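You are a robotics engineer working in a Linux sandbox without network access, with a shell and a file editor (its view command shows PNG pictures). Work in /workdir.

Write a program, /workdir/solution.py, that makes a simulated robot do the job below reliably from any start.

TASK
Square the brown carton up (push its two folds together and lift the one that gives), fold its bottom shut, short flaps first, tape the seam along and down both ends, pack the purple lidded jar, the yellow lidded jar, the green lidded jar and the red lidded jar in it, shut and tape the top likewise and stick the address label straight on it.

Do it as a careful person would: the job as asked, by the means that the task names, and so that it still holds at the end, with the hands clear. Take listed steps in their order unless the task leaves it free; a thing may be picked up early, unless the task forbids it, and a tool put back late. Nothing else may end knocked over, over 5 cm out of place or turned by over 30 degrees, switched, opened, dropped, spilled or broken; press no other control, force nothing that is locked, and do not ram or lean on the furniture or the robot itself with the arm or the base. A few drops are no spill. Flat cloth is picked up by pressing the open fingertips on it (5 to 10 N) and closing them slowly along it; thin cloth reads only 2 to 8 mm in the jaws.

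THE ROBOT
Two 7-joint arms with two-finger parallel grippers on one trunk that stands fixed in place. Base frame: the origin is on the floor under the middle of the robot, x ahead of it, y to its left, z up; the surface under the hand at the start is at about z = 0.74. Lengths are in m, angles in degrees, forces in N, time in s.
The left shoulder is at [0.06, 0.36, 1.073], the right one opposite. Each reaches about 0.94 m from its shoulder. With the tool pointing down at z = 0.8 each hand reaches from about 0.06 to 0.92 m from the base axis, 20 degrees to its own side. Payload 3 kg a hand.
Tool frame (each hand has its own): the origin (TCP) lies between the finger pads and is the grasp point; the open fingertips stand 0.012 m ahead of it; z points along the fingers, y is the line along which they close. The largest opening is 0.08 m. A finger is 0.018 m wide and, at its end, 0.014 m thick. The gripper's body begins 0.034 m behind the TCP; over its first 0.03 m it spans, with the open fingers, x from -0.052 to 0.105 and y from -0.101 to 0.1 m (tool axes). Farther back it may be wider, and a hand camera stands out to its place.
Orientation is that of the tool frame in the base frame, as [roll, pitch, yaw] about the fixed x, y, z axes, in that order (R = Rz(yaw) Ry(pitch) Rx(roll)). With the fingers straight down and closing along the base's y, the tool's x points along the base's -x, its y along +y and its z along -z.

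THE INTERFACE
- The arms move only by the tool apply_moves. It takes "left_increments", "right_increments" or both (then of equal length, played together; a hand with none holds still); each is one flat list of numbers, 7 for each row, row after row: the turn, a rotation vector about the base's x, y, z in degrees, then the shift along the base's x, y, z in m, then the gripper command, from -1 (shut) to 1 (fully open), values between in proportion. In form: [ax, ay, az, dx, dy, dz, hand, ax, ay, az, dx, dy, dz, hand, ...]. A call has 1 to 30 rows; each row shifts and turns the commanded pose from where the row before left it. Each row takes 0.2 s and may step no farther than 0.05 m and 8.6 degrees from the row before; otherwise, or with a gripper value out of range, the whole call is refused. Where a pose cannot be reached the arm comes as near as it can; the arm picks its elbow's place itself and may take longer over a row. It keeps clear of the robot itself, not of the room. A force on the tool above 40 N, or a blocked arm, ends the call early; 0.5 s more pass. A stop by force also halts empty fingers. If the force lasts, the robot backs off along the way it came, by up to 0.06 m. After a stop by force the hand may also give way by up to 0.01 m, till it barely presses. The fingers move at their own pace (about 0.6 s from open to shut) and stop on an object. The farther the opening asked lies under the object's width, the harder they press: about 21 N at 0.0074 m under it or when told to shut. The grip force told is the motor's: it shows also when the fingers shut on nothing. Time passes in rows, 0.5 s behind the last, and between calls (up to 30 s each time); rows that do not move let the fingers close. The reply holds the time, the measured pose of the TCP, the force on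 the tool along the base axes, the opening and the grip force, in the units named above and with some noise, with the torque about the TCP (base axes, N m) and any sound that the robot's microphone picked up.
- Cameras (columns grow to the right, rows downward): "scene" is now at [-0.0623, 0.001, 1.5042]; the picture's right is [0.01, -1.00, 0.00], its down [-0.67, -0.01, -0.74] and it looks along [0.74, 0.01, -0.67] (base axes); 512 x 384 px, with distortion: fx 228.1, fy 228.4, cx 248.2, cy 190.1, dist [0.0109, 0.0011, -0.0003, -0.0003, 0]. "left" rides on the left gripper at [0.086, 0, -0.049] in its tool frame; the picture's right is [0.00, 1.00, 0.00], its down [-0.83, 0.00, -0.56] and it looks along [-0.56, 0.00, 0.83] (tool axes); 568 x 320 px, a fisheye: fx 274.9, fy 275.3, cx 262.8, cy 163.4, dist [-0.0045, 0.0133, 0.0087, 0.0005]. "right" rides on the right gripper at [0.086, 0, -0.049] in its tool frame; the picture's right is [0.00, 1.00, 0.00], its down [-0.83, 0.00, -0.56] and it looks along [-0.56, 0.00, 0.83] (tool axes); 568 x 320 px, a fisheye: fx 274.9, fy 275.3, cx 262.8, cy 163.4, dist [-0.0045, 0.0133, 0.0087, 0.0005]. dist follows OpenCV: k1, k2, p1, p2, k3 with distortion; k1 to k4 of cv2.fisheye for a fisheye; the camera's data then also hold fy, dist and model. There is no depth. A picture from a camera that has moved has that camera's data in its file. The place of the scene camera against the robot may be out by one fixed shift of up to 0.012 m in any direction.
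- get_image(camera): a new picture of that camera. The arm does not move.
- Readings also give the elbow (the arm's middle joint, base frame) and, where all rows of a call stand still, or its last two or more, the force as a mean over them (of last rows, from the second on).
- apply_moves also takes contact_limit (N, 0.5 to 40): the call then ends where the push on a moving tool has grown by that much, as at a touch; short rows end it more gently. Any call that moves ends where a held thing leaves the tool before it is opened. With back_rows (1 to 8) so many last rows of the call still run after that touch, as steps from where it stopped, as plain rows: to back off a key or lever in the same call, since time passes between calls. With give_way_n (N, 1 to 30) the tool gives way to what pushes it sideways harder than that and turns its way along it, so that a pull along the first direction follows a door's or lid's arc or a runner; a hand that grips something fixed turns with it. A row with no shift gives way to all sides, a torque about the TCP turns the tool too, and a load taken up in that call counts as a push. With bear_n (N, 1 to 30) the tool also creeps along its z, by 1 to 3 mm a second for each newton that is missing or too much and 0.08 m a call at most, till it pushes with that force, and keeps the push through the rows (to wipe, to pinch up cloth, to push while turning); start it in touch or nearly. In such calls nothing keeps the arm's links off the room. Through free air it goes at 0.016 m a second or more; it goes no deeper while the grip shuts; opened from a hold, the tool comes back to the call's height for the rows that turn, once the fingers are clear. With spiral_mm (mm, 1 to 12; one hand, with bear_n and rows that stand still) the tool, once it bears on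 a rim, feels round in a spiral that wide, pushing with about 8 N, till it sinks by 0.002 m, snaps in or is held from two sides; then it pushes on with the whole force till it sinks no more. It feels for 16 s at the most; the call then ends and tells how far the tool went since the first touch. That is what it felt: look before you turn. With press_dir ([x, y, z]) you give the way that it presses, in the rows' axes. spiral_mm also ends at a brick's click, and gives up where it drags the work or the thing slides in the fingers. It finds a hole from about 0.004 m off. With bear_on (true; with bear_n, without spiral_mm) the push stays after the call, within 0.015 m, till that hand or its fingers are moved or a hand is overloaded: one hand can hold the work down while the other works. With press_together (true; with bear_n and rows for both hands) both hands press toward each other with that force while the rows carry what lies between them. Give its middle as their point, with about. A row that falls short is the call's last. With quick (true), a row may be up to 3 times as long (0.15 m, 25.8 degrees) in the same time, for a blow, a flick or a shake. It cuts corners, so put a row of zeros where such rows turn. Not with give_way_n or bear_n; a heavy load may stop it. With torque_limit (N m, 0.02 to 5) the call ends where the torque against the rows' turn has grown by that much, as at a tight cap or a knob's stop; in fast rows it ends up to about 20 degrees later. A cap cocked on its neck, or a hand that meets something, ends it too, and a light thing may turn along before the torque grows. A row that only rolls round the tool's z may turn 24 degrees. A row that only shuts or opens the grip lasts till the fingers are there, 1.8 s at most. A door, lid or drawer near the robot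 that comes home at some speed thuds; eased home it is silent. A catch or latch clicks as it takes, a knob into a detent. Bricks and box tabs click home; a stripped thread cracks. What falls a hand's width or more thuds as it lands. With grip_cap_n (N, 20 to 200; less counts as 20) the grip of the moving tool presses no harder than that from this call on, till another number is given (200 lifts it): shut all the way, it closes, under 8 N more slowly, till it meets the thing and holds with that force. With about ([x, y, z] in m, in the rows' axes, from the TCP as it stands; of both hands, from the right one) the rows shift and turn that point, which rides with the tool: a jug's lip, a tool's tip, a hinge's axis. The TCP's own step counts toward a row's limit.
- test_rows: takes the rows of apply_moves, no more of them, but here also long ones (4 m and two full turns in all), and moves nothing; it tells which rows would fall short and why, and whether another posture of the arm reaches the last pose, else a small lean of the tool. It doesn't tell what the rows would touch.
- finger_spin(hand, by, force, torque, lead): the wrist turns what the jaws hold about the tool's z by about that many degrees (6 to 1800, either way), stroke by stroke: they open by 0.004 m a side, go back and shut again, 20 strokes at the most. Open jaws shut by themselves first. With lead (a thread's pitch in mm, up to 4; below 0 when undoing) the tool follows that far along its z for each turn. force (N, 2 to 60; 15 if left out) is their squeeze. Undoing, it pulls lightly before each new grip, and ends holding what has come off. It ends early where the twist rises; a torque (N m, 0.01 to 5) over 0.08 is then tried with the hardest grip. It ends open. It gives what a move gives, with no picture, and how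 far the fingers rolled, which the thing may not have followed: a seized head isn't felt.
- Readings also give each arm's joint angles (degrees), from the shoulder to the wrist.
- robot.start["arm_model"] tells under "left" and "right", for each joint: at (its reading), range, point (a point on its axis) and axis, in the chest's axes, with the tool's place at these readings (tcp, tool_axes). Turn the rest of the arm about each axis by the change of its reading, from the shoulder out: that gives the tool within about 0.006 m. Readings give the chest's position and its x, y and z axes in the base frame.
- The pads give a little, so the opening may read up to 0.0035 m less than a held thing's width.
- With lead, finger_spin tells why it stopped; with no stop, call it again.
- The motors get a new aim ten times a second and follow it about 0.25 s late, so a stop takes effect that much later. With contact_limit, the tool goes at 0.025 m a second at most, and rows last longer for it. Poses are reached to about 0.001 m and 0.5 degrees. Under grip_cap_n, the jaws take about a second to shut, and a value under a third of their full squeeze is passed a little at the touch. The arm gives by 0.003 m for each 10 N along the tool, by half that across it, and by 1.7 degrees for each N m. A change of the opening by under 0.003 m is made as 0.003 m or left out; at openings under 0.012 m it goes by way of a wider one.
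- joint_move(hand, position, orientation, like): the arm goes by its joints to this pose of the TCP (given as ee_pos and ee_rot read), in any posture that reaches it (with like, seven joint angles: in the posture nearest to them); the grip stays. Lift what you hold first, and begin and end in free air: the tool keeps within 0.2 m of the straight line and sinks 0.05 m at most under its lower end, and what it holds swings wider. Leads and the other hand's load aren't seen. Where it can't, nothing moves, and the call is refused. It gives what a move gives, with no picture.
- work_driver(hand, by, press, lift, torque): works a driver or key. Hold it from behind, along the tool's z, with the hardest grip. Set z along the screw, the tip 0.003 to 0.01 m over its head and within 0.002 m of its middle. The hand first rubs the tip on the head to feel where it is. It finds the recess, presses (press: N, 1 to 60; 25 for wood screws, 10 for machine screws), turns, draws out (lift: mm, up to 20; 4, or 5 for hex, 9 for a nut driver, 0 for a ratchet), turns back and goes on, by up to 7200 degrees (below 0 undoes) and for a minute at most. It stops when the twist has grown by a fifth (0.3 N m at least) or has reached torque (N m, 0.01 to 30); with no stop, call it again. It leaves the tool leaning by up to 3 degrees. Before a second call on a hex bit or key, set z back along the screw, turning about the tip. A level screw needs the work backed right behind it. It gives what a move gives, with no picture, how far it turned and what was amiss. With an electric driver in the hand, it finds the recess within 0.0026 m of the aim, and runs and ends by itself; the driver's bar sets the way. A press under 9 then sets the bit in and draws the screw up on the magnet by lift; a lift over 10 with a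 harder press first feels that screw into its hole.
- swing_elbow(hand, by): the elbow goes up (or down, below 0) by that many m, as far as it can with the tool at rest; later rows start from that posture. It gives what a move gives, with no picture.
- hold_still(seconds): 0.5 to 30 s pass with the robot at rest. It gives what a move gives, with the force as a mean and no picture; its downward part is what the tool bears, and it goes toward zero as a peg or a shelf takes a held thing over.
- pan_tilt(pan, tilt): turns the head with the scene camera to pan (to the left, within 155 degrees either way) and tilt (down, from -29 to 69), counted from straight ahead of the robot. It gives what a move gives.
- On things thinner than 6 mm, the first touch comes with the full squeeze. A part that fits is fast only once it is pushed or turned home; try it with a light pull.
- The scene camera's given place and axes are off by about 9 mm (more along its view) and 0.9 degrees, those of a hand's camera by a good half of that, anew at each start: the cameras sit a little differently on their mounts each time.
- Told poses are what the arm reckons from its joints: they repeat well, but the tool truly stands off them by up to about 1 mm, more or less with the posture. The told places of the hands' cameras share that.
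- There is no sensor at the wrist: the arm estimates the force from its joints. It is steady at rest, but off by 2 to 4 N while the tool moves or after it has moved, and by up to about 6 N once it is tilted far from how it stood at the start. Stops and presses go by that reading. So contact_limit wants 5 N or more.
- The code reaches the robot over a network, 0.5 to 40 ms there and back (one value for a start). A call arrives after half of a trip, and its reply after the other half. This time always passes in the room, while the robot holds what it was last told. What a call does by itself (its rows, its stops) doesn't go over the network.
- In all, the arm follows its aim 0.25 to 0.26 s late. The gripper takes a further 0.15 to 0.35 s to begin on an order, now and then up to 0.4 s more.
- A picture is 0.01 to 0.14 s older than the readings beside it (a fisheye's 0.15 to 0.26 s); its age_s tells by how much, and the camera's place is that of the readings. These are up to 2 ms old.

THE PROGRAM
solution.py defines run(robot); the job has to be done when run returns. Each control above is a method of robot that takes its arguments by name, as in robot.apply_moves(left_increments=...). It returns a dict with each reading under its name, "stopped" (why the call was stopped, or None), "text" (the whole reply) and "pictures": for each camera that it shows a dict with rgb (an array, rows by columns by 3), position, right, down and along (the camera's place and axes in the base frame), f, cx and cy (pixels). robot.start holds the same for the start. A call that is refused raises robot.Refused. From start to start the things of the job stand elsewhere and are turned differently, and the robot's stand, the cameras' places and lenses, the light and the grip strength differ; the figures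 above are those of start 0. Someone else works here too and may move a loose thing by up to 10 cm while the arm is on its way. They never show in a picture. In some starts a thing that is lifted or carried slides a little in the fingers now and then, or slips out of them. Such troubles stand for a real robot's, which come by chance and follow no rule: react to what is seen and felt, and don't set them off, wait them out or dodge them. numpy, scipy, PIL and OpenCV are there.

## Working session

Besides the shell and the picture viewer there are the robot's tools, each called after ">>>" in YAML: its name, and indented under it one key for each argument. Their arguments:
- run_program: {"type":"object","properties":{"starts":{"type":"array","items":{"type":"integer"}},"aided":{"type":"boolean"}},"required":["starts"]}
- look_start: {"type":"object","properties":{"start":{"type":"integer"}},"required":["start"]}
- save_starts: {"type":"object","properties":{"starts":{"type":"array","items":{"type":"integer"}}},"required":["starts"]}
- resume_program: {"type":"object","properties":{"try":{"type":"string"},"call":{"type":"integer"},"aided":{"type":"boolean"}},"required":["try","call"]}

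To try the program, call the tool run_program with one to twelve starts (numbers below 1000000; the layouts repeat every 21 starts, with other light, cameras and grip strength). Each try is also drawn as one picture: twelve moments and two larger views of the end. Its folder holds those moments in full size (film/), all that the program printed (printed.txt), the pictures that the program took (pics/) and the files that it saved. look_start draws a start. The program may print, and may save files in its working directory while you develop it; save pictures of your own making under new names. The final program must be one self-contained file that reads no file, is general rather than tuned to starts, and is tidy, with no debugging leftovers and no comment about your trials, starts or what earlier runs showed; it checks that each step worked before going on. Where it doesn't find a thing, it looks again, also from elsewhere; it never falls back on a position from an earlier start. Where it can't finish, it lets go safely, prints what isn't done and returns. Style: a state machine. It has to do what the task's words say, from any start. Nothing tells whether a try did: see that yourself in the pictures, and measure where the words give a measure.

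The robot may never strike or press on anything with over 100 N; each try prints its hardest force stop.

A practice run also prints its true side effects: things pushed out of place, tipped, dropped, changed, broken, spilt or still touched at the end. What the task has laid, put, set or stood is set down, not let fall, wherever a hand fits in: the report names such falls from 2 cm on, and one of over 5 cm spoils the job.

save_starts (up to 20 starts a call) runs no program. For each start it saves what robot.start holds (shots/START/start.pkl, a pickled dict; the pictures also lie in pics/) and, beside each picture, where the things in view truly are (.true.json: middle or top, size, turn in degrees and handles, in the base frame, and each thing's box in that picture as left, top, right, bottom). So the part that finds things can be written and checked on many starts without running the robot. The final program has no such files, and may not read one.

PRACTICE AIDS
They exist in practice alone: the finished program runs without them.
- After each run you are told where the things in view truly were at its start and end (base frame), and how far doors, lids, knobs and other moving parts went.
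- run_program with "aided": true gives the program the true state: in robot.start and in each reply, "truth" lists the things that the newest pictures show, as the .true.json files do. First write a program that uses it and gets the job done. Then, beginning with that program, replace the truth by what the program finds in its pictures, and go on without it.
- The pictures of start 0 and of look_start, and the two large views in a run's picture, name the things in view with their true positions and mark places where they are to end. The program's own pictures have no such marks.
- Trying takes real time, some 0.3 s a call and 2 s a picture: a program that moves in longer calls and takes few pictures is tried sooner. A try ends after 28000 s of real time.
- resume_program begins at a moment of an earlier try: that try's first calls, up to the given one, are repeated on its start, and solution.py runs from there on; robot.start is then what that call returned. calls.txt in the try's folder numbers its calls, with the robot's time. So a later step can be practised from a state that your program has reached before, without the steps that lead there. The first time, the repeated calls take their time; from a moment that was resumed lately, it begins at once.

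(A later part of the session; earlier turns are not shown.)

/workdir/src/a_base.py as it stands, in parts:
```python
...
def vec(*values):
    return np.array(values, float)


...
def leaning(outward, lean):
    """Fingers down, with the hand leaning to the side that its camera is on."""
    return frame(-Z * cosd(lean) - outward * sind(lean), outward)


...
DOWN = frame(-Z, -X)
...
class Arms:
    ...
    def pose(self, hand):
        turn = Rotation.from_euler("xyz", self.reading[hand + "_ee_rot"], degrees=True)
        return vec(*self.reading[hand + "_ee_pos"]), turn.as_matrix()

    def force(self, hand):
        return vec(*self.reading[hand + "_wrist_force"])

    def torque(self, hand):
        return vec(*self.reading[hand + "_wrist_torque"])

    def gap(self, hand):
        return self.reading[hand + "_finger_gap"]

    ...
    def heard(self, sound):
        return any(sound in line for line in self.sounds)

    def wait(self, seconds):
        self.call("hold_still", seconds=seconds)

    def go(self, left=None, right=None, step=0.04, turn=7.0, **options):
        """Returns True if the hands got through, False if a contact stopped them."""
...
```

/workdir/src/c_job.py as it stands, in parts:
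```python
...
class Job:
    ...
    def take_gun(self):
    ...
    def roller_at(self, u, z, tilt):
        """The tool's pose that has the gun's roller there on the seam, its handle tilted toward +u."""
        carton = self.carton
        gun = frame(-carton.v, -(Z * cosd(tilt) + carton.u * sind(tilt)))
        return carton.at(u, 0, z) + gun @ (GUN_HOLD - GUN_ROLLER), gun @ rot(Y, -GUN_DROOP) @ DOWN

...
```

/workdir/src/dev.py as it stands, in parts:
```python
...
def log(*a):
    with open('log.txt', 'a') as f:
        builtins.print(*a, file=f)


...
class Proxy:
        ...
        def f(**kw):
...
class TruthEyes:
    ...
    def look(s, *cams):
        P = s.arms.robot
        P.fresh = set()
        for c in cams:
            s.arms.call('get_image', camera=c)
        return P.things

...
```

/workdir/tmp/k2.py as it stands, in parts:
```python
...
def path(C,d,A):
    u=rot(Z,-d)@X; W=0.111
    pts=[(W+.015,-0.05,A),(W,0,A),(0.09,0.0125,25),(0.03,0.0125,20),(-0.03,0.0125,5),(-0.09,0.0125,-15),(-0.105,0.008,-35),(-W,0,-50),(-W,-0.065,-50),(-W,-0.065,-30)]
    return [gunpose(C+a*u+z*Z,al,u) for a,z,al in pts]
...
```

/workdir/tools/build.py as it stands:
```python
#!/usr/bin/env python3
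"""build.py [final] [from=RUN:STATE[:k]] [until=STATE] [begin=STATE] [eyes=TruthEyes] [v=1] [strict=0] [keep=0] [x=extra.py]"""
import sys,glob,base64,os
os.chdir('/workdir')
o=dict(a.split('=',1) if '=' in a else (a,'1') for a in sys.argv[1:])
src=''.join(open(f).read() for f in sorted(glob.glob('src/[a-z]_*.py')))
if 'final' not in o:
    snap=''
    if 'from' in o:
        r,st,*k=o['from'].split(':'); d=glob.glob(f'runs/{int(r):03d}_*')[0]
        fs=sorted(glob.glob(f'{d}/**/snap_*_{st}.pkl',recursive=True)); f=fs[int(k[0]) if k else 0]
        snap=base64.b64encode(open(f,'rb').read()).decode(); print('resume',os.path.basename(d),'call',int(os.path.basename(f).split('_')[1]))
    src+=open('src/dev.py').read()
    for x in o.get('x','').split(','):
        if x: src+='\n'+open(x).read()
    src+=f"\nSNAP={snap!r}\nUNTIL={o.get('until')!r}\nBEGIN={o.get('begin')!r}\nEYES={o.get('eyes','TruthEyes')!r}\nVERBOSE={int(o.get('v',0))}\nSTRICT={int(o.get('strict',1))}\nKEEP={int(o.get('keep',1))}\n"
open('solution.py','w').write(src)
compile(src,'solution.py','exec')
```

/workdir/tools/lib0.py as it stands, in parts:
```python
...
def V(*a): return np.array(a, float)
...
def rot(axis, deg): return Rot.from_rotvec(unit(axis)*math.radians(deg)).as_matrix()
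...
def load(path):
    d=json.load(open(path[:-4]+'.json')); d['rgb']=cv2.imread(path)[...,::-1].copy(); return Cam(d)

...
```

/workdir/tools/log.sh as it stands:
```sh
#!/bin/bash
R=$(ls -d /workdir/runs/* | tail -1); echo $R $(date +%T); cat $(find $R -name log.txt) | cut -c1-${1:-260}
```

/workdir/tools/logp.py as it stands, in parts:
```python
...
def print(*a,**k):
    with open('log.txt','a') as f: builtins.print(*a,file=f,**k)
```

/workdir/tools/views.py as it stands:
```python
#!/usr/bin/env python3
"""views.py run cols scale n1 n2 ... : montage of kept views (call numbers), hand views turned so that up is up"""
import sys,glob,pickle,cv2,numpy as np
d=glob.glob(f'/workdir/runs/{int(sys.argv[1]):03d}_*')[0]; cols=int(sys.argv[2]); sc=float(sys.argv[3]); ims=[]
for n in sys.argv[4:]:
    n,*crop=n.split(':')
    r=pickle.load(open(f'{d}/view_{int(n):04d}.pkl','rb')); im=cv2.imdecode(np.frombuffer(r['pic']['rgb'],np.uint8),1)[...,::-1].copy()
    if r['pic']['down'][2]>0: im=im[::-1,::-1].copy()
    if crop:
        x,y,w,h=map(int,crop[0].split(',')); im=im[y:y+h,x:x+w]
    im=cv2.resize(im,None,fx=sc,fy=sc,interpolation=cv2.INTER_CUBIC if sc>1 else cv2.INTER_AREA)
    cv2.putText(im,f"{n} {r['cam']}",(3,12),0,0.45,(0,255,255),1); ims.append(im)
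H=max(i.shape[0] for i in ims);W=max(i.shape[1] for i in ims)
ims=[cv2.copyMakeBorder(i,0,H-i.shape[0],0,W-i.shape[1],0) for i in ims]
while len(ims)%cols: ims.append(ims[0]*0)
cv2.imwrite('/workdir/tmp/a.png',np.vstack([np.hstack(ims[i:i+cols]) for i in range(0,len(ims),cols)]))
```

```bash
cd /workdir; tools/log.sh 220 | grep -v "roll:.*g[0-9.]*\( T\[.*\]\)\?\( >> heard.*\)\?$"
```

```text
/workdir/runs/037_start0 23:01:07
== tape (after call 124)
125 t211 tape:848 |R [650,-323,1119] F[-0.5,-0.3,-7.2] g22.1
126 t214 tape:849 |R [870,-146,1020] F[-0.7,-1.9,-6.1] g22.1
      [117.0, -55.0, 22.0] Fu -0.6 Fv -0.6 Fz -6.7 Tv -0.06 Tz -0.10 gap 22.1 err 1.3 -1.9 []
      [111.0, -55.0, 22.0] Fu 1.1 Fv -0.6 Fz 1.1 Tv -0.12 Tz -0.03 gap 22.1 err 1.3 -2.0 []
      [109.0, -55.0, 22.0] Fu 2.2 Fv -1.0 Fz 1.1 Tv -0.27 Tz -0.11 gap 22.1 err 1.2 -1.7 []
      [107.0, -55.0, 22.0] Fu 3.6 Fv 0.7 Fz -0.1 Tv -0.46 Tz -0.03 gap 22.1 err 1.8 -1.5 []
      [105.0, -55.0, 22.0] Fu 4.6 Fv 0.1 Fz 1.0 Tv -0.70 Tz -0.13 gap 22.1 err 2.0 -1.7 []
      [103.0, -55.0, 22.0] Fu 4.2 Fv -0.2 Fz 0.7 Tv -0.65 Tz -0.09 gap 22.1 err 2.1 -2.2 []
      [101.0, -55.0, 22.0] Fu 4.7 Fv 1.5 Fz 1.5 Tv -0.73 Tz -0.05 gap 22.4 err 2.6 -1.3 []
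      [98.0, -55.0, 22.0] Fu 4.9 Fv 1.0 Fz 1.8 Tv -0.69 Tz -0.08 gap 22.6 err 2.3 -1.1 []
      [95.0, -55.0, 22.0] Fu 3.7 Fv 1.5 Fz 1.2 Tv -0.73 Tz -0.20 gap 23.1 err 1.9 -2.0 []
      [92.0, -55.0, 22.0] Fu 5.5 Fv -0.1 Fz 1.8 Tv -0.73 Tz 0.14 gap 23.4 err 2.3 -1.6 []
      [89.0, -55.0, 22.0] Fu 5.0 Fv 1.1 Fz 1.9 Tv -0.82 Tz -0.06 gap 23.9 err 2.1 -1.6 []
      [85.0, -55.0, 22.0] Fu 5.0 Fv 1.0 Fz 0.4 Tv -0.82 Tz 0.02 gap 24.2 err 1.9 -1.7 []
      [85.0, -40.0, 22.0] Fu 4.7 Fv -1.5 Fz -1.1 Tv -0.60 Tz -0.19 gap 24.4 err 2.3 -1.4 []
      [85.0, -20.0, 22.0] Fu 3.7 Fv -1.5 Fz -1.6 Tv -0.71 Tz -0.25 gap 24.4 err 1.9 -1.3 []
      [85.0, -4.0, 22.0] Fu 2.4 Fv 0.0 Fz 0.2 Tv -0.78 Tz -0.30 gap 24.4 err 1.5 -1.5 []
      [102.0, 6.0, 25.0] Fu 0.2 Fv 0.9 Fz 0.8 Tv -0.37 Tz -0.21 gap 22.9 err 0.5 -2.1 []
      [99.0, 14.0, 25.0] Fu 2.1 Fv -1.1 Fz 0.1 Tv -0.27 Tz -0.30 gap 22.6 err 1.4 -1.9 []
      [88.0, 14.0, 25.0] Fu 8.0 Fv -0.6 Fz 8.1 Tv -0.85 Tz -0.16 gap 23.1 err 4.2 2.5 ['heard: rip']
      [88.0, 12.0, 25.0] Fu 9.2 Fv -0.7 Fz 11.6 Tv -0.67 Tz -0.15 gap 23.1 err 4.6 4.3 []
      [88.0, 11.0, 25.0] Fu 10.2 Fv -0.8 Fz 13.8 Tv -0.69 Tz -0.22 gap 23.1 err 4.6 5.3 []
      [88.0, 10.0, 25.0] Fu 10.8 Fv -1.0 Fz 14.4 Tv -0.62 Tz -0.18 gap 23.1 err 5.0 6.0 []
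      [88.0, 9.0, 25.0] Fu 11.2 Fv -0.7 Fz 15.7 Tv -0.53 Tz -0.16 gap 23.1 err 5.2 6.9 []
      [88.0, 8.0, 25.0] Fu 12.1 Fv -0.7 Fz 17.4 Tv -0.54 Tz -0.18 gap 23.1 err 5.7 7.5 []
      [88.0, 7.0, 25.0] Fu 13.2 Fv -0.4 Fz 19.4 Tv -0.57 Tz -0.09 gap 22.9 err 6.3 7.9 []
      [20.0, 7.0, 25.0] Fu 8.1 Fv 1.5 Fz 1.9 Tv -1.18 Tz 0.04 gap 33.3 err 4.2 -1.7 ['heard: rip']
152 t254 tape:858 |L [595,-62,932] F[0.4,0.1,-4.1] g49.9
153 t259 tape:859 |L [689,-33,939] F[0.8,0.3,-2.9] g49.9 >> heard: snap, thud, thud
154 t260 press_down:460 |L [689,-34,930] F[-0.3,-0.1,-2.1] g49.9
155 t260 press_down:460 |L [689,-33,922] F[1.4,0.5,-2.2] g49.9
156 t261 press_down:460 |L [689,-33,914] F[0.4,0.1,-2.4] g49.9
157 t262 press_down:460 |L [688,-34,906] F[0.9,1.1,-1.9] g49.9
158 t263 press_down:460 |L [689,-34,898] F[1.0,1.6,-1.3] g49.9
SETBACK tape nothing is under the hand
```

```bash
cd /workdir
cat > exp/tl.py <<'E'
F0=[np.zeros(3),0.0]
def gq(self,tag):
    a=self.arms; c=self.carton; f=a.force('right')-F0[0]; t=a.torque('right')
    e=(a.pose('right')[0]-a.aim['right'][0])*1000
    log(f"      {tag} Fu {f@c.u:.1f} Fv {f@c.v:.1f} Fz {f[2]:.1f} Tv {t@c.v-F0[1]:.2f} Tz {t[2]:.2f} gap {a.gap('right')*1000:.1f} err {e@c.u:.1f} {e[2]:.1f} {' '.join(a.sounds)}")
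    h=list(a.sounds); a.sounds.clear(); return ' '.join(h)
def roll(self,u,z,a,step=0.005,turn=3):
    self.arms.go(right=[self.roller_at(u/1000,z/1000,a),(),(),()], step=step, turn=turn); return gq(self,(u,z,a))
def zero(self):
    self.arms.wait(1.5); F0[0]=self.arms.force('right'); F0[1]=self.arms.torque('right')@self.carton.v
E
cat > exp/t2.py <<'E'
def begin(self):
    self.arms.go(right=(vec(0.6,-0.42,1.0),DOWN),left=(self.carton.at(0,0.2,0.1),leaning(self.carton.v,25)))
    return self.take_gun()
Job.begin=begin
def tape(self):
    arms, carton, at = self.arms, self.carton, self.roller_at
    arms.go(right=(vec(0.65, -0.32, 1.12), at(0, 0, 25)[1]))
    arms.go(right=at(0.07,0.03,25)); roll(self,70,17,25); zero(self)
    for z in (14,13,12,11,10,9,8,7,6,5):
        if 'rip' in roll(self,70,z,25)+roll(self,45,z,25): break
        roll(self,45,17,25); roll(self,70,17,25)
    self.eyes.look('left')
    roll(self,-40,z,25)
    self.eyes.look('left')
    for a in (35,42,48,54,60,66):
        if 'snap' in roll(self,-40,z+max(0,a-48)*0.45,a): break
        self.eyes.look('left')
    self.eyes.look('left')
    raise Halt
Job.tape=tape
E
cat > tools/tlog.sh <<'E'
#!/bin/bash
/workdir/tools/log.sh 220 | grep -v "roll:.*g[0-9.]*\( T\[.*\]\)\?\( >> heard.*\)\?$"
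E
chmod +x tools/tlog.sh; tools/build.py from=32:turn_over begin=begin x=exp/tl.py,exp/t2.py
```

```text
resume 032_start0 call 180
```

>>> resume_program:
  try: "032_start0"
  call: 180
  aided: true

```text
start 0: the program ran to its end; ended at 330 s after 29 calls; force stops 0; side effects: tape gun is still touched; picture: runs/038_start0/film.png
truly, at the start (base frame, m): brown carton middle [0.713, 0.023, 0.742], turned -82.0 degrees; purple lidded jar middle [0.771, 0.291, 0.782], turned -103.0 degrees; brown carton inside top [0.669, 0.017, 0.813], turned -82.0 degrees; yellow lidded jar middle [0.763, 0.201, 0.782], turned -85.0 degrees; green lidded jar middle [0.857, 0.283, 0.782], turned -90.0 degrees; red lidded jar middle [0.849, 0.193, 0.782], turned -107.0 degrees; address label middle [0.826, -0.281, 0.815], turned -85.0 degrees; brown carton back bottom flap middle [0.646, -0.127, 0.751], turned to 0.0 degrees (shut 90.0, open 0.0); brown carton back wall middle [0.732, -0.115, 0.751], turned to 178.0 degrees (shut 90.0, open 0.0); label feeder middle [0.852, -0.278, 0.777], turned -85.0 degrees; brown carton back top flap middle [0.817, -0.104, 0.751], turned to 0.0 degrees (shut 90.0, open 0.0); brown carton front bottom flap middle [0.627, 0.012, 0.742], turned to 0.0 degrees (shut 90.0, open 0.0); red tape gun middle [0.762, -0.451, 0.769], turned 14.0 degrees; brown carton left bottom flap middle [0.628, 0.037, 0.748], turned to 0.0 degrees (shut 90.0, open 0.0)
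truly, at the end (base frame, m): brown carton middle [0.612, -0.142, 0.861], turned -17.0 degrees; purple lidded jar middle [0.771, 0.291, 0.782], turned -103.0 degrees; brown carton inside top [0.633, -0.074, 0.906], turned -17.0 degrees; yellow lidded jar middle [0.763, 0.201, 0.782], turned -85.0 degrees; green lidded jar middle [0.857, 0.283, 0.782], turned -90.0 degrees; red lidded jar middle [0.849, 0.193, 0.782], turned -107.0 degrees; address label middle [0.826, -0.281, 0.815], turned -85.0 degrees; red tape gun middle [0.774, -0.123, 0.976], turned 163.0 degrees; brown carton right bottom flap middle [0.694, -0.091, 0.908], turned to 90.0 degrees (shut 90.0, open 0.0); brown carton right wall middle [0.728, -0.102, 0.861], turned to 87.5 degrees (shut 90.0, open 0.0); brown carton back bottom flap middle [0.649, -0.041, 0.912], turned to 90.4 degrees (shut 90.0, open 0.0); brown carton front bottom flap middle [0.622, -0.108, 0.912], turned to 90.3 degrees (shut 90.0, open 0.0); brown carton back wall middle [0.659, -0.007, 0.861], turned to 92.5 degrees (shut 90.0, open 0.0); brown carton right top flap middle [0.728, -0.103, 0.779], turned to 0.0 degrees (shut 90.0, open 0.0); brown carton left bottom flap middle [0.576, -0.058, 0.908], turned to 90.0 degrees (shut 90.0, open 0.0); label feeder middle [0.852, -0.278, 0.777], turned -85.0 degrees
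truly, parts that move: brown carton back bottom flap turns from 90 (shut) to 0 (open) degrees: 0 at the start, 0 to 90.4 on the way, 90.4 at the end; brown carton back wall turns from 90 (shut) to 0 (open) degrees: 178 at the start, 92.5 to 178 on the way, 92.5 at the end; brown carton back top flap turns from 90 (shut) to 0 (open) degrees: 0 at the start, 0 to 0.7 on the way, 0.7 at the end; brown carton front bottom flap turns from 90 (shut) to 0 (open) degrees: 0 at the start, 0 to 90.3 on the way, 90.3 at the end; brown carton left bottom flap turns from 90 (shut) to 0 (open) degrees: 0 at the start, 0 to 90.1 on the way, 90 at the end; brown carton right bottom flap turns from 90 (shut) to 0 (open) degrees: 90 at the start, 90 to 90.1 on the way, 90 at the end; brown carton left wall turns from 90 (shut) to 0 (open) degrees: 87.5 at the start, 87.5 to 87.5 on the way, 87.5 at the end; brown carton right wall turns from 90 (shut) to 0 (open) degrees: 87.5 at the start, 87.5 to 87.5 on the way, 87.5 at the end
```

```bash
cd /workdir; tools/tlog.sh;  ls runs/038*/ | grep view | tr '\n' ' '
```

```text
/workdir/runs/038_start0 23:03:02
== begin (after call 180)
181 t290 begin:849 |L [711,108,1016] F[1.1,1.1,-3.2] g80.1 |R [602,-424,999] F[1.4,-1.3,0.3] g80.1
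   SEEN red tape gun [0.76, -0.456, 0.769] 14.0 0
183 t292 take_gun:478 |R [719,-487,844] F[-1.3,0.5,-0.2] g49.9
184 t294 take_gun:479 |R [719,-488,765] F[0.1,-1.7,-0.8] g49.9
185 t296 take_gun:480 |R [719,-488,765] F[-1.5,-1.2,1.0] g22.1
186 t299 take_gun:481 |R [719,-489,1014] F[-1.0,1.0,-5.7] g22.1
== tape (after call 186)
187 t304 tape:854 |R [653,-325,1118] F[-0.6,-3.6,-5.2] g22.1
188 t306 tape:855 |R [831,-135,1098] F[0.7,0.5,-6.4] g22.1
      (70, 17, 25) Fu -1.7 Fv -0.6 Fz -6.7 Tv -0.16 Tz -0.15 gap 22.1 err 4.1 -2.2 
190 t310 zero:846 |L [711,109,1016] F[0.4,0.3,-3.1] g80.1 |R [831,-136,1085] F[-1.8,-0.2,-6.7] g22.1
      (70, 14, 25) Fu 1.3 Fv -0.2 Fz 3.6 Tv 0.24 Tz -0.10 gap 22.1 err 4.3 -1.4 heard: rip
      (45, 14, 25) Fu 4.0 Fv 0.2 Fz 5.3 Tv 0.65 Tz 0.11 gap 22.1 err 4.0 -1.9 heard: rip
      (-40, 14, 25) Fu 3.5 Fv -0.3 Fz 4.2 Tv 0.70 Tz 0.15 gap 22.1 err 3.4 -2.0 heard: rip, rip, rip
      (-40, 14.0, 35) Fu 1.1 Fv 0.4 Fz 4.4 Tv 0.45 Tz 0.01 gap 22.1 err 3.5 -2.7 
198 t322 roll:844 |R [765,-116,1048] F[-2.0,2.2,9.7] g22.1 q[-36,53,60,91,47,48,111]
      (-40, 14.0, 42) Fu -0.9 Fv 2.2 Fz 16.4 Tv 0.43 Tz -0.10 gap 22.1 err 3.5 2.1 
200 t324 roll:844 |R [778,-120,1039] F[5.3,-1.8,24.8] g22.6 q[-34,56,58,87,47,51,116]
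      (-40, 14.0, 48) Fu 7.3 Fv 0.5 Fz 31.5 Tv 0.59 Tz 0.11 gap 22.6 err 5.8 9.9 
202 t326 roll:844 |R [788,-124,1022] F[6.6,-1.7,19.0] g24.7 q[-30,56,51,82,52,57,120] T[0.4,0.52,0.08]
      (-40, 16.7, 54) Fu 8.5 Fv 0.9 Fz 25.7 Tv 0.78 Tz 0.08 gap 24.7 err 6.7 7.7 
204 t328 roll:844 |R [796,-128,1008] F[7.2,-3.1,19.0] g24.7 q[-14,50,27,77,70,69,119]
      (-40, 19.4, 60) Fu 9.5 Fv -0.2 Fz 25.7 Tv 0.23 Tz -0.02 gap 24.7 err 7.9 9.1 
206 t330 roll:844 |R [795,-125,992] F[1.1,-0.3,-0.4] g26.0 q[6,49,-4,76,90,83,119] >> right hand out of reach, approached as far as the arm can: row 3 (row 3: joint 7 at its end (1 is at the shoulder); short by 0.004 m a
SETBACK tape the right hand fell short of its aim
view_0182.pkl view_0193.pkl view_0195.pkl view_0197.pkl view_0199.pkl view_0201.pkl view_0203.pkl view_0205.pkl view_0207.pkl view_0208.pkl view_0209.pkl 
```

```bash
cd /workdir; tools/views.py 38 3 1.5 193:130,0,310,170 195:130,0,310,170 197:130,0,310,170 199:130,0,310,170 201:130,0,310,170 205:130,0,310,170; cp tmp/a.png tmp/b.png; python3 - <<'E'
import pickle,sys
sys.path.insert(0,'tools')
from lib0 import *
np.set_printoptions(precision=4,suppress=True)
L=lambda n:pickle.load(open(f'/workdir/runs/038_start0/view_{n:04d}.pkl','rb'))
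for n in (193,195,197,199,201,203,205):
    r=L(n); R=Rot.from_euler('xyz',r['reading']['right_ee_rot'],degrees=True).as_matrix(); p=V(*r['reading']['right_ee_pos'])
    for t in r['truth']:
        if 'tape' in t['name']:
            Rg=R@(rot(Y,-16)@DOWN).T
            print(n,'c',(V(*t['centre'])-p)@Rg+GRIP,'handle',(V(*t['handles'][0])-p)@Rg+GRIP-V(-0.094,-0.0175,0))
        if t['name']=='brown carton': print('     ',t['centre'])
E
```

```text
      [0.632, -0.151, 0.861]
193 c [-0.0001  0.0004  0.0021] handle [0.0009 0.0016 0.0017]
      [0.632, -0.151, 0.861]
195 c [0.0007 0.0007 0.0015] handle [0.0008 0.0017 0.0015]
      [0.632, -0.151, 0.861]
197 c [0.     0.0006 0.0012] handle [0.0007 0.0017 0.0016]
      [0.632, -0.151, 0.862]
199 c [0.0003 0.0006 0.0018] handle [0.0006 0.0015 0.0015]
      [0.632, -0.151, 0.861]
201 c [-0.0047 -0.0009  0.0023] handle [-0.0045  0.0032  0.001 ]
      [0.632, -0.151, 0.861]
203 c [-0.0126 -0.004   0.0014] handle [-0.0138  0.0097  0.0018]
      [0.632, -0.15, 0.861]
205 c [-0.0212 -0.0063  0.0007] handle [-0.0224  0.0165  0.0015]
```

View /workdir/tmp/a.png

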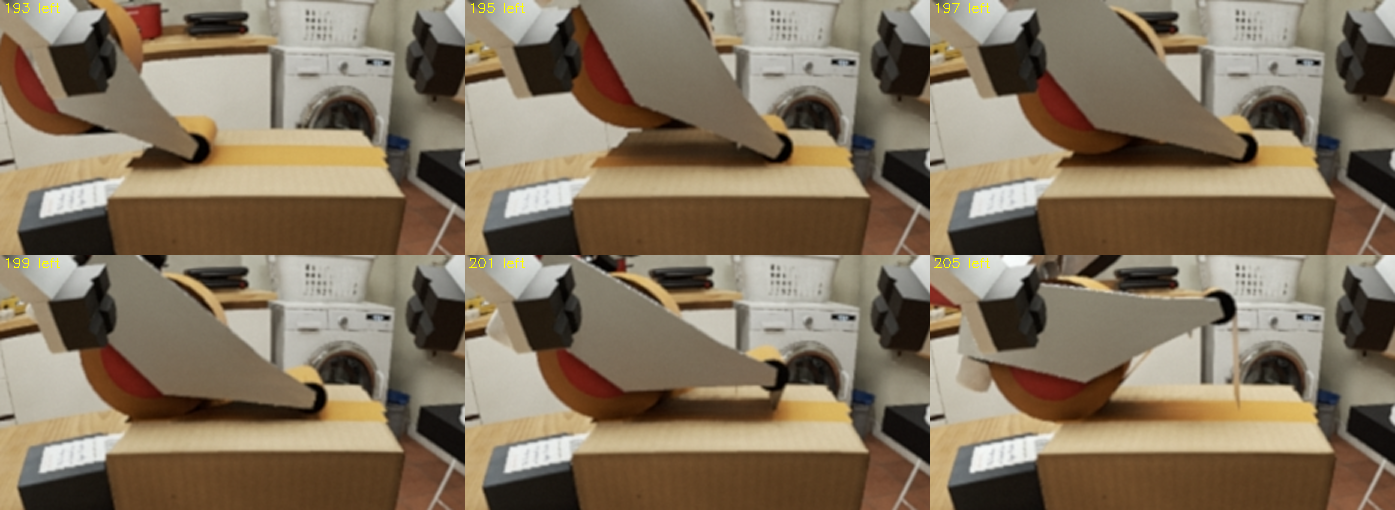

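```bash
cd /workdir
cat > exp/t3.py <<'E'
def tape(self):
    arms, carton, at = self.arms, self.carton, self.roller_at
    arms.go(right=(vec(0.65, -0.32, 1.12), at(0, 0, 15)[1]))
    arms.go(right=[at(0.07,0.04,0),at(0.08,0.04,-40),at(0.08,0.04,-80)])
    for a in (-80,-68,-56,-44,-30):
        roll(self,80,19,a,0.02,7); zero(self)
        r=''
        for z in (14,12,10,8,6):
            r+=roll(self,80,z,a)
            if self.arms.force('right')[2]-F0[0][2]>3.5: break
        r+=roll(self,50,z,a)
        if 'rip' in r: break
        roll(self,50,19,a)
    self.eyes.look('left')
    raise Halt
Job.tape=tape
E
tools/build.py from=38:tape x=exp/tl.py,exp/t3.py
```

```text
resume 038_start0 call 186
```

>>> resume_program:
  try: "038_start0"
  call: 186
  aided: true

```text
start 0: the program ran to its end; ended at 317 s after 11 calls; force stops 0; side effects: tape gun is still touched; picture: runs/039_start0/film.png
truly, at the start (base frame, m): brown carton middle [0.713, 0.023, 0.742], turned -82.0 degrees; purple lidded jar middle [0.771, 0.291, 0.782], turned -103.0 degrees; brown carton inside top [0.669, 0.017, 0.813], turned -82.0 degrees; yellow lidded jar middle [0.763, 0.201, 0.782], turned -85.0 degrees; green lidded jar middle [0.857, 0.283, 0.782], turned -90.0 degrees; red lidded jar middle [0.849, 0.193, 0.782], turned -107.0 degrees; address label middle [0.826, -0.281, 0.815], turned -85.0 degrees; brown carton back bottom flap middle [0.646, -0.127, 0.751], turned to 0.0 degrees (shut 90.0, open 0.0); brown carton back wall middle [0.732, -0.115, 0.751], turned to 178.0 degrees (shut 90.0, open 0.0); label feeder middle [0.852, -0.278, 0.777], turned -85.0 degrees; brown carton back top flap middle [0.817, -0.104, 0.751], turned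 to 0.0 degrees (shut 90.0, open 0.0); brown carton front bottom flap middle [0.627, 0.012, 0.742], turned to 0.0 degrees (shut 90.0, open 0.0); red tape gun middle [0.762, -0.451, 0.769], turned 14.0 degrees; brown carton left bottom flap middle [0.628, 0.037, 0.748], turned to 0.0 degrees (shut 90.0, open 0.0)
truly, at the end (base frame, m): purple lidded jar middle [0.771, 0.291, 0.782], turned -103.0 degrees; brown carton inside top [0.652, -0.082, 0.906], turned -16.0 degrees; yellow lidded jar middle [0.763, 0.201, 0.782], turned -85.0 degrees; green lidded jar middle [0.857, 0.283, 0.782], turned -90.0 degrees; red lidded jar middle [0.849, 0.193, 0.782], turned -107.0 degrees; address label middle [0.826, -0.281, 0.815], turned -85.0 degrees; red tape gun middle [0.604, -0.072, 0.997], turned -15.0 degrees; brown carton left bottom flap middle [0.596, -0.067, 0.908], turned to 90.0 degrees (shut 90.0, open 0.0); brown carton left wall middle [0.562, -0.055, 0.861], turned to 87.5 degrees (shut 90.0, open 0.0); brown carton front bottom flap middle [0.642, -0.116, 0.912], turned to 90.3 degrees (shut 90.0, open 0.0); brown carton back bottom flap middle [0.668, -0.049, 0.912], turned to 90.3 degrees (shut 90.0, open 0.0); brown carton back wall middle [0.678, -0.015, 0.861], turned to 92.5 degrees (shut 90.0, open 0.0); brown carton left top flap middle [0.562, -0.055, 0.779], turned to 0.0 degrees (shut 90.0, open 0.0); brown carton right wall middle [0.748, -0.11, 0.861], turned to 87.5 degrees (shut 90.0, open 0.0); brown carton back top flap middle [0.678, -0.015, 0.775], turned to 0.7 degrees (shut 90.0, open 0.0); brown carton right top flap middle [0.748, -0.11, 0.779], turned to 0.0 degrees (shut 90.0, open 0.0)
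truly, parts that move: brown carton back bottom flap turns from 90 (shut) to 0 (open) degrees: 0 at the start, 0 to 90.3 on the way, 90.3 at the end; brown carton back wall turns from 90 (shut) to 0 (open) degrees: 178 at the start, 92.5 to 178 on the way, 92.5 at the end; brown carton back top flap turns from 90 (shut) to 0 (open) degrees: 0 at the start, 0 to 0.7 on the way, 0.7 at the end; brown carton front bottom flap turns from 90 (shut) to 0 (open) degrees: 0 at the start, 0 to 90.3 on the way, 90.3 at the end; brown carton left bottom flap turns from 90 (shut) to 0 (open) degrees: 0 at the start, 0 to 90 on the way, 90 at the end; brown carton right bottom flap turns from 90 (shut) to 0 (open) degrees: 90 at the start, 90 to 90 on the way, 90 at the end; brown carton left wall turns from 90 (shut) to 0 (open) degrees: 87.5 at the start, 87.5 to 87.5 on the way, 87.5 at the end; brown carton front top flap turns from 90 (shut) to 0 (open) degrees: 0.7 at the start, 0.7 to 0.7 on the way, 0.7 at the end
```

```bash
cd /workdir; tools/tlog.sh | grep -v zero
```

```text
/workdir/runs/039_start0 23:05:00
== tape (after call 186)
187 t304 tape:850 |R [651,-322,1118] F[0.5,-3.5,-8.1] g22.1
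188 t308 tape:851 |R [562,-56,1016] F[-1.0,-0.4,-4.9] g22.1 q[-56,99,87,146,6,-32,-4]
189 t310 roll:844 |R [561,-55,995] F[0.0,-0.3,-3.7] g22.1 q[-56,99,83,146,-1,-33,0]
      (80, 19, -80) Fu 0.1 Fv -0.3 Fz -3.7 Tv 0.07 Tz 0.15 gap 22.1 err 2.5 -2.4 
191 t314 roll:844 |R [560,-55,990] F[-0.4,-0.4,-2.8] g22.1 q[-56,99,82,146,-2,-33,-1]
      (80, 14, -80) Fu -0.7 Fv -0.2 Fz 0.9 Tv -0.18 Tz 0.07 gap 22.1 err 1.4 -2.2 
192 t315 roll:844 |R [559,-55,989] F[-1.3,1.8,-1.9] g22.1 q[-56,99,81,146,-4,-33,1]
      (80, 12, -80) Fu -2.2 Fv 1.7 Fz 1.8 Tv -0.51 Tz -0.05 gap 22.1 err 0.7 -2.0 
193 t316 roll:844 |R [559,-54,987] F[-1.9,2.0,-0.1] g22.1 q[-56,99,81,146,-4,-33,1] T[-0.52,-0.51,-0.17] >> heard: rip
      (80, 10, -80) Fu -2.8 Fv 1.7 Fz 3.6 Tv -0.71 Tz -0.17 gap 22.1 err 0.7 -1.3 heard: rip
194 t317 roll:844 |R [555,-54,987] F[0.9,-0.8,-1.7] g22.1 q[-56,99,81,147,-5,-33,1] T[-0.22,-0.64,0.16] >> right hand out of reach, approached as far as the arm can: row 2 (row 2: joint 2, 6 at its end (1 is at the shoul
SETBACK tape the right hand fell short of its aim
```

```bash
cd /workdir; wc -l src/*.py tools/* exp/*; ls runs | tail -5
```

```text
  237 src/a_base.py
    5 src/b_see.py
  340 src/c_job.py
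  253 src/dev.py
   18 tools/build.py
   43 tools/kin.py
    4 tools/last.sh
  179 tools/lib0.py
    2 tools/log.sh
    3 tools/logp.py
    3 tools/mk.sh
   15 tools/mont.py
   13 tools/starts.py
    2 tools/tlog.sh
   16 tools/views.py
   15 exp/e1.py
   23 exp/e10.py
   22 exp/e11.py
   14 exp/e12.py
   17 exp/e13.py
   17 exp/e14.py
   35 exp/e15.py
   32 exp/e16.py
   39 exp/e17.py
   26 exp/e18.py
   11 exp/e19.py
   14 exp/e2.py
   23 exp/e20.py
   20 exp/e21.py
   14 exp/e22.py
   25 exp/e3.py
   16 exp/e4.py
   33 exp/e5.py
   33 exp/e6.py
   31 exp/e7.py
   15 exp/e8.py
   18 exp/e9.py
    9 exp/ends.py
   20 exp/f1.py
   41 exp/t1.py
   20 exp/t2.py
   16 exp/t3.py
   10 exp/tl.py
 1742 total
035_start0
036_start0
037_start0
038_start0
039_start0
```

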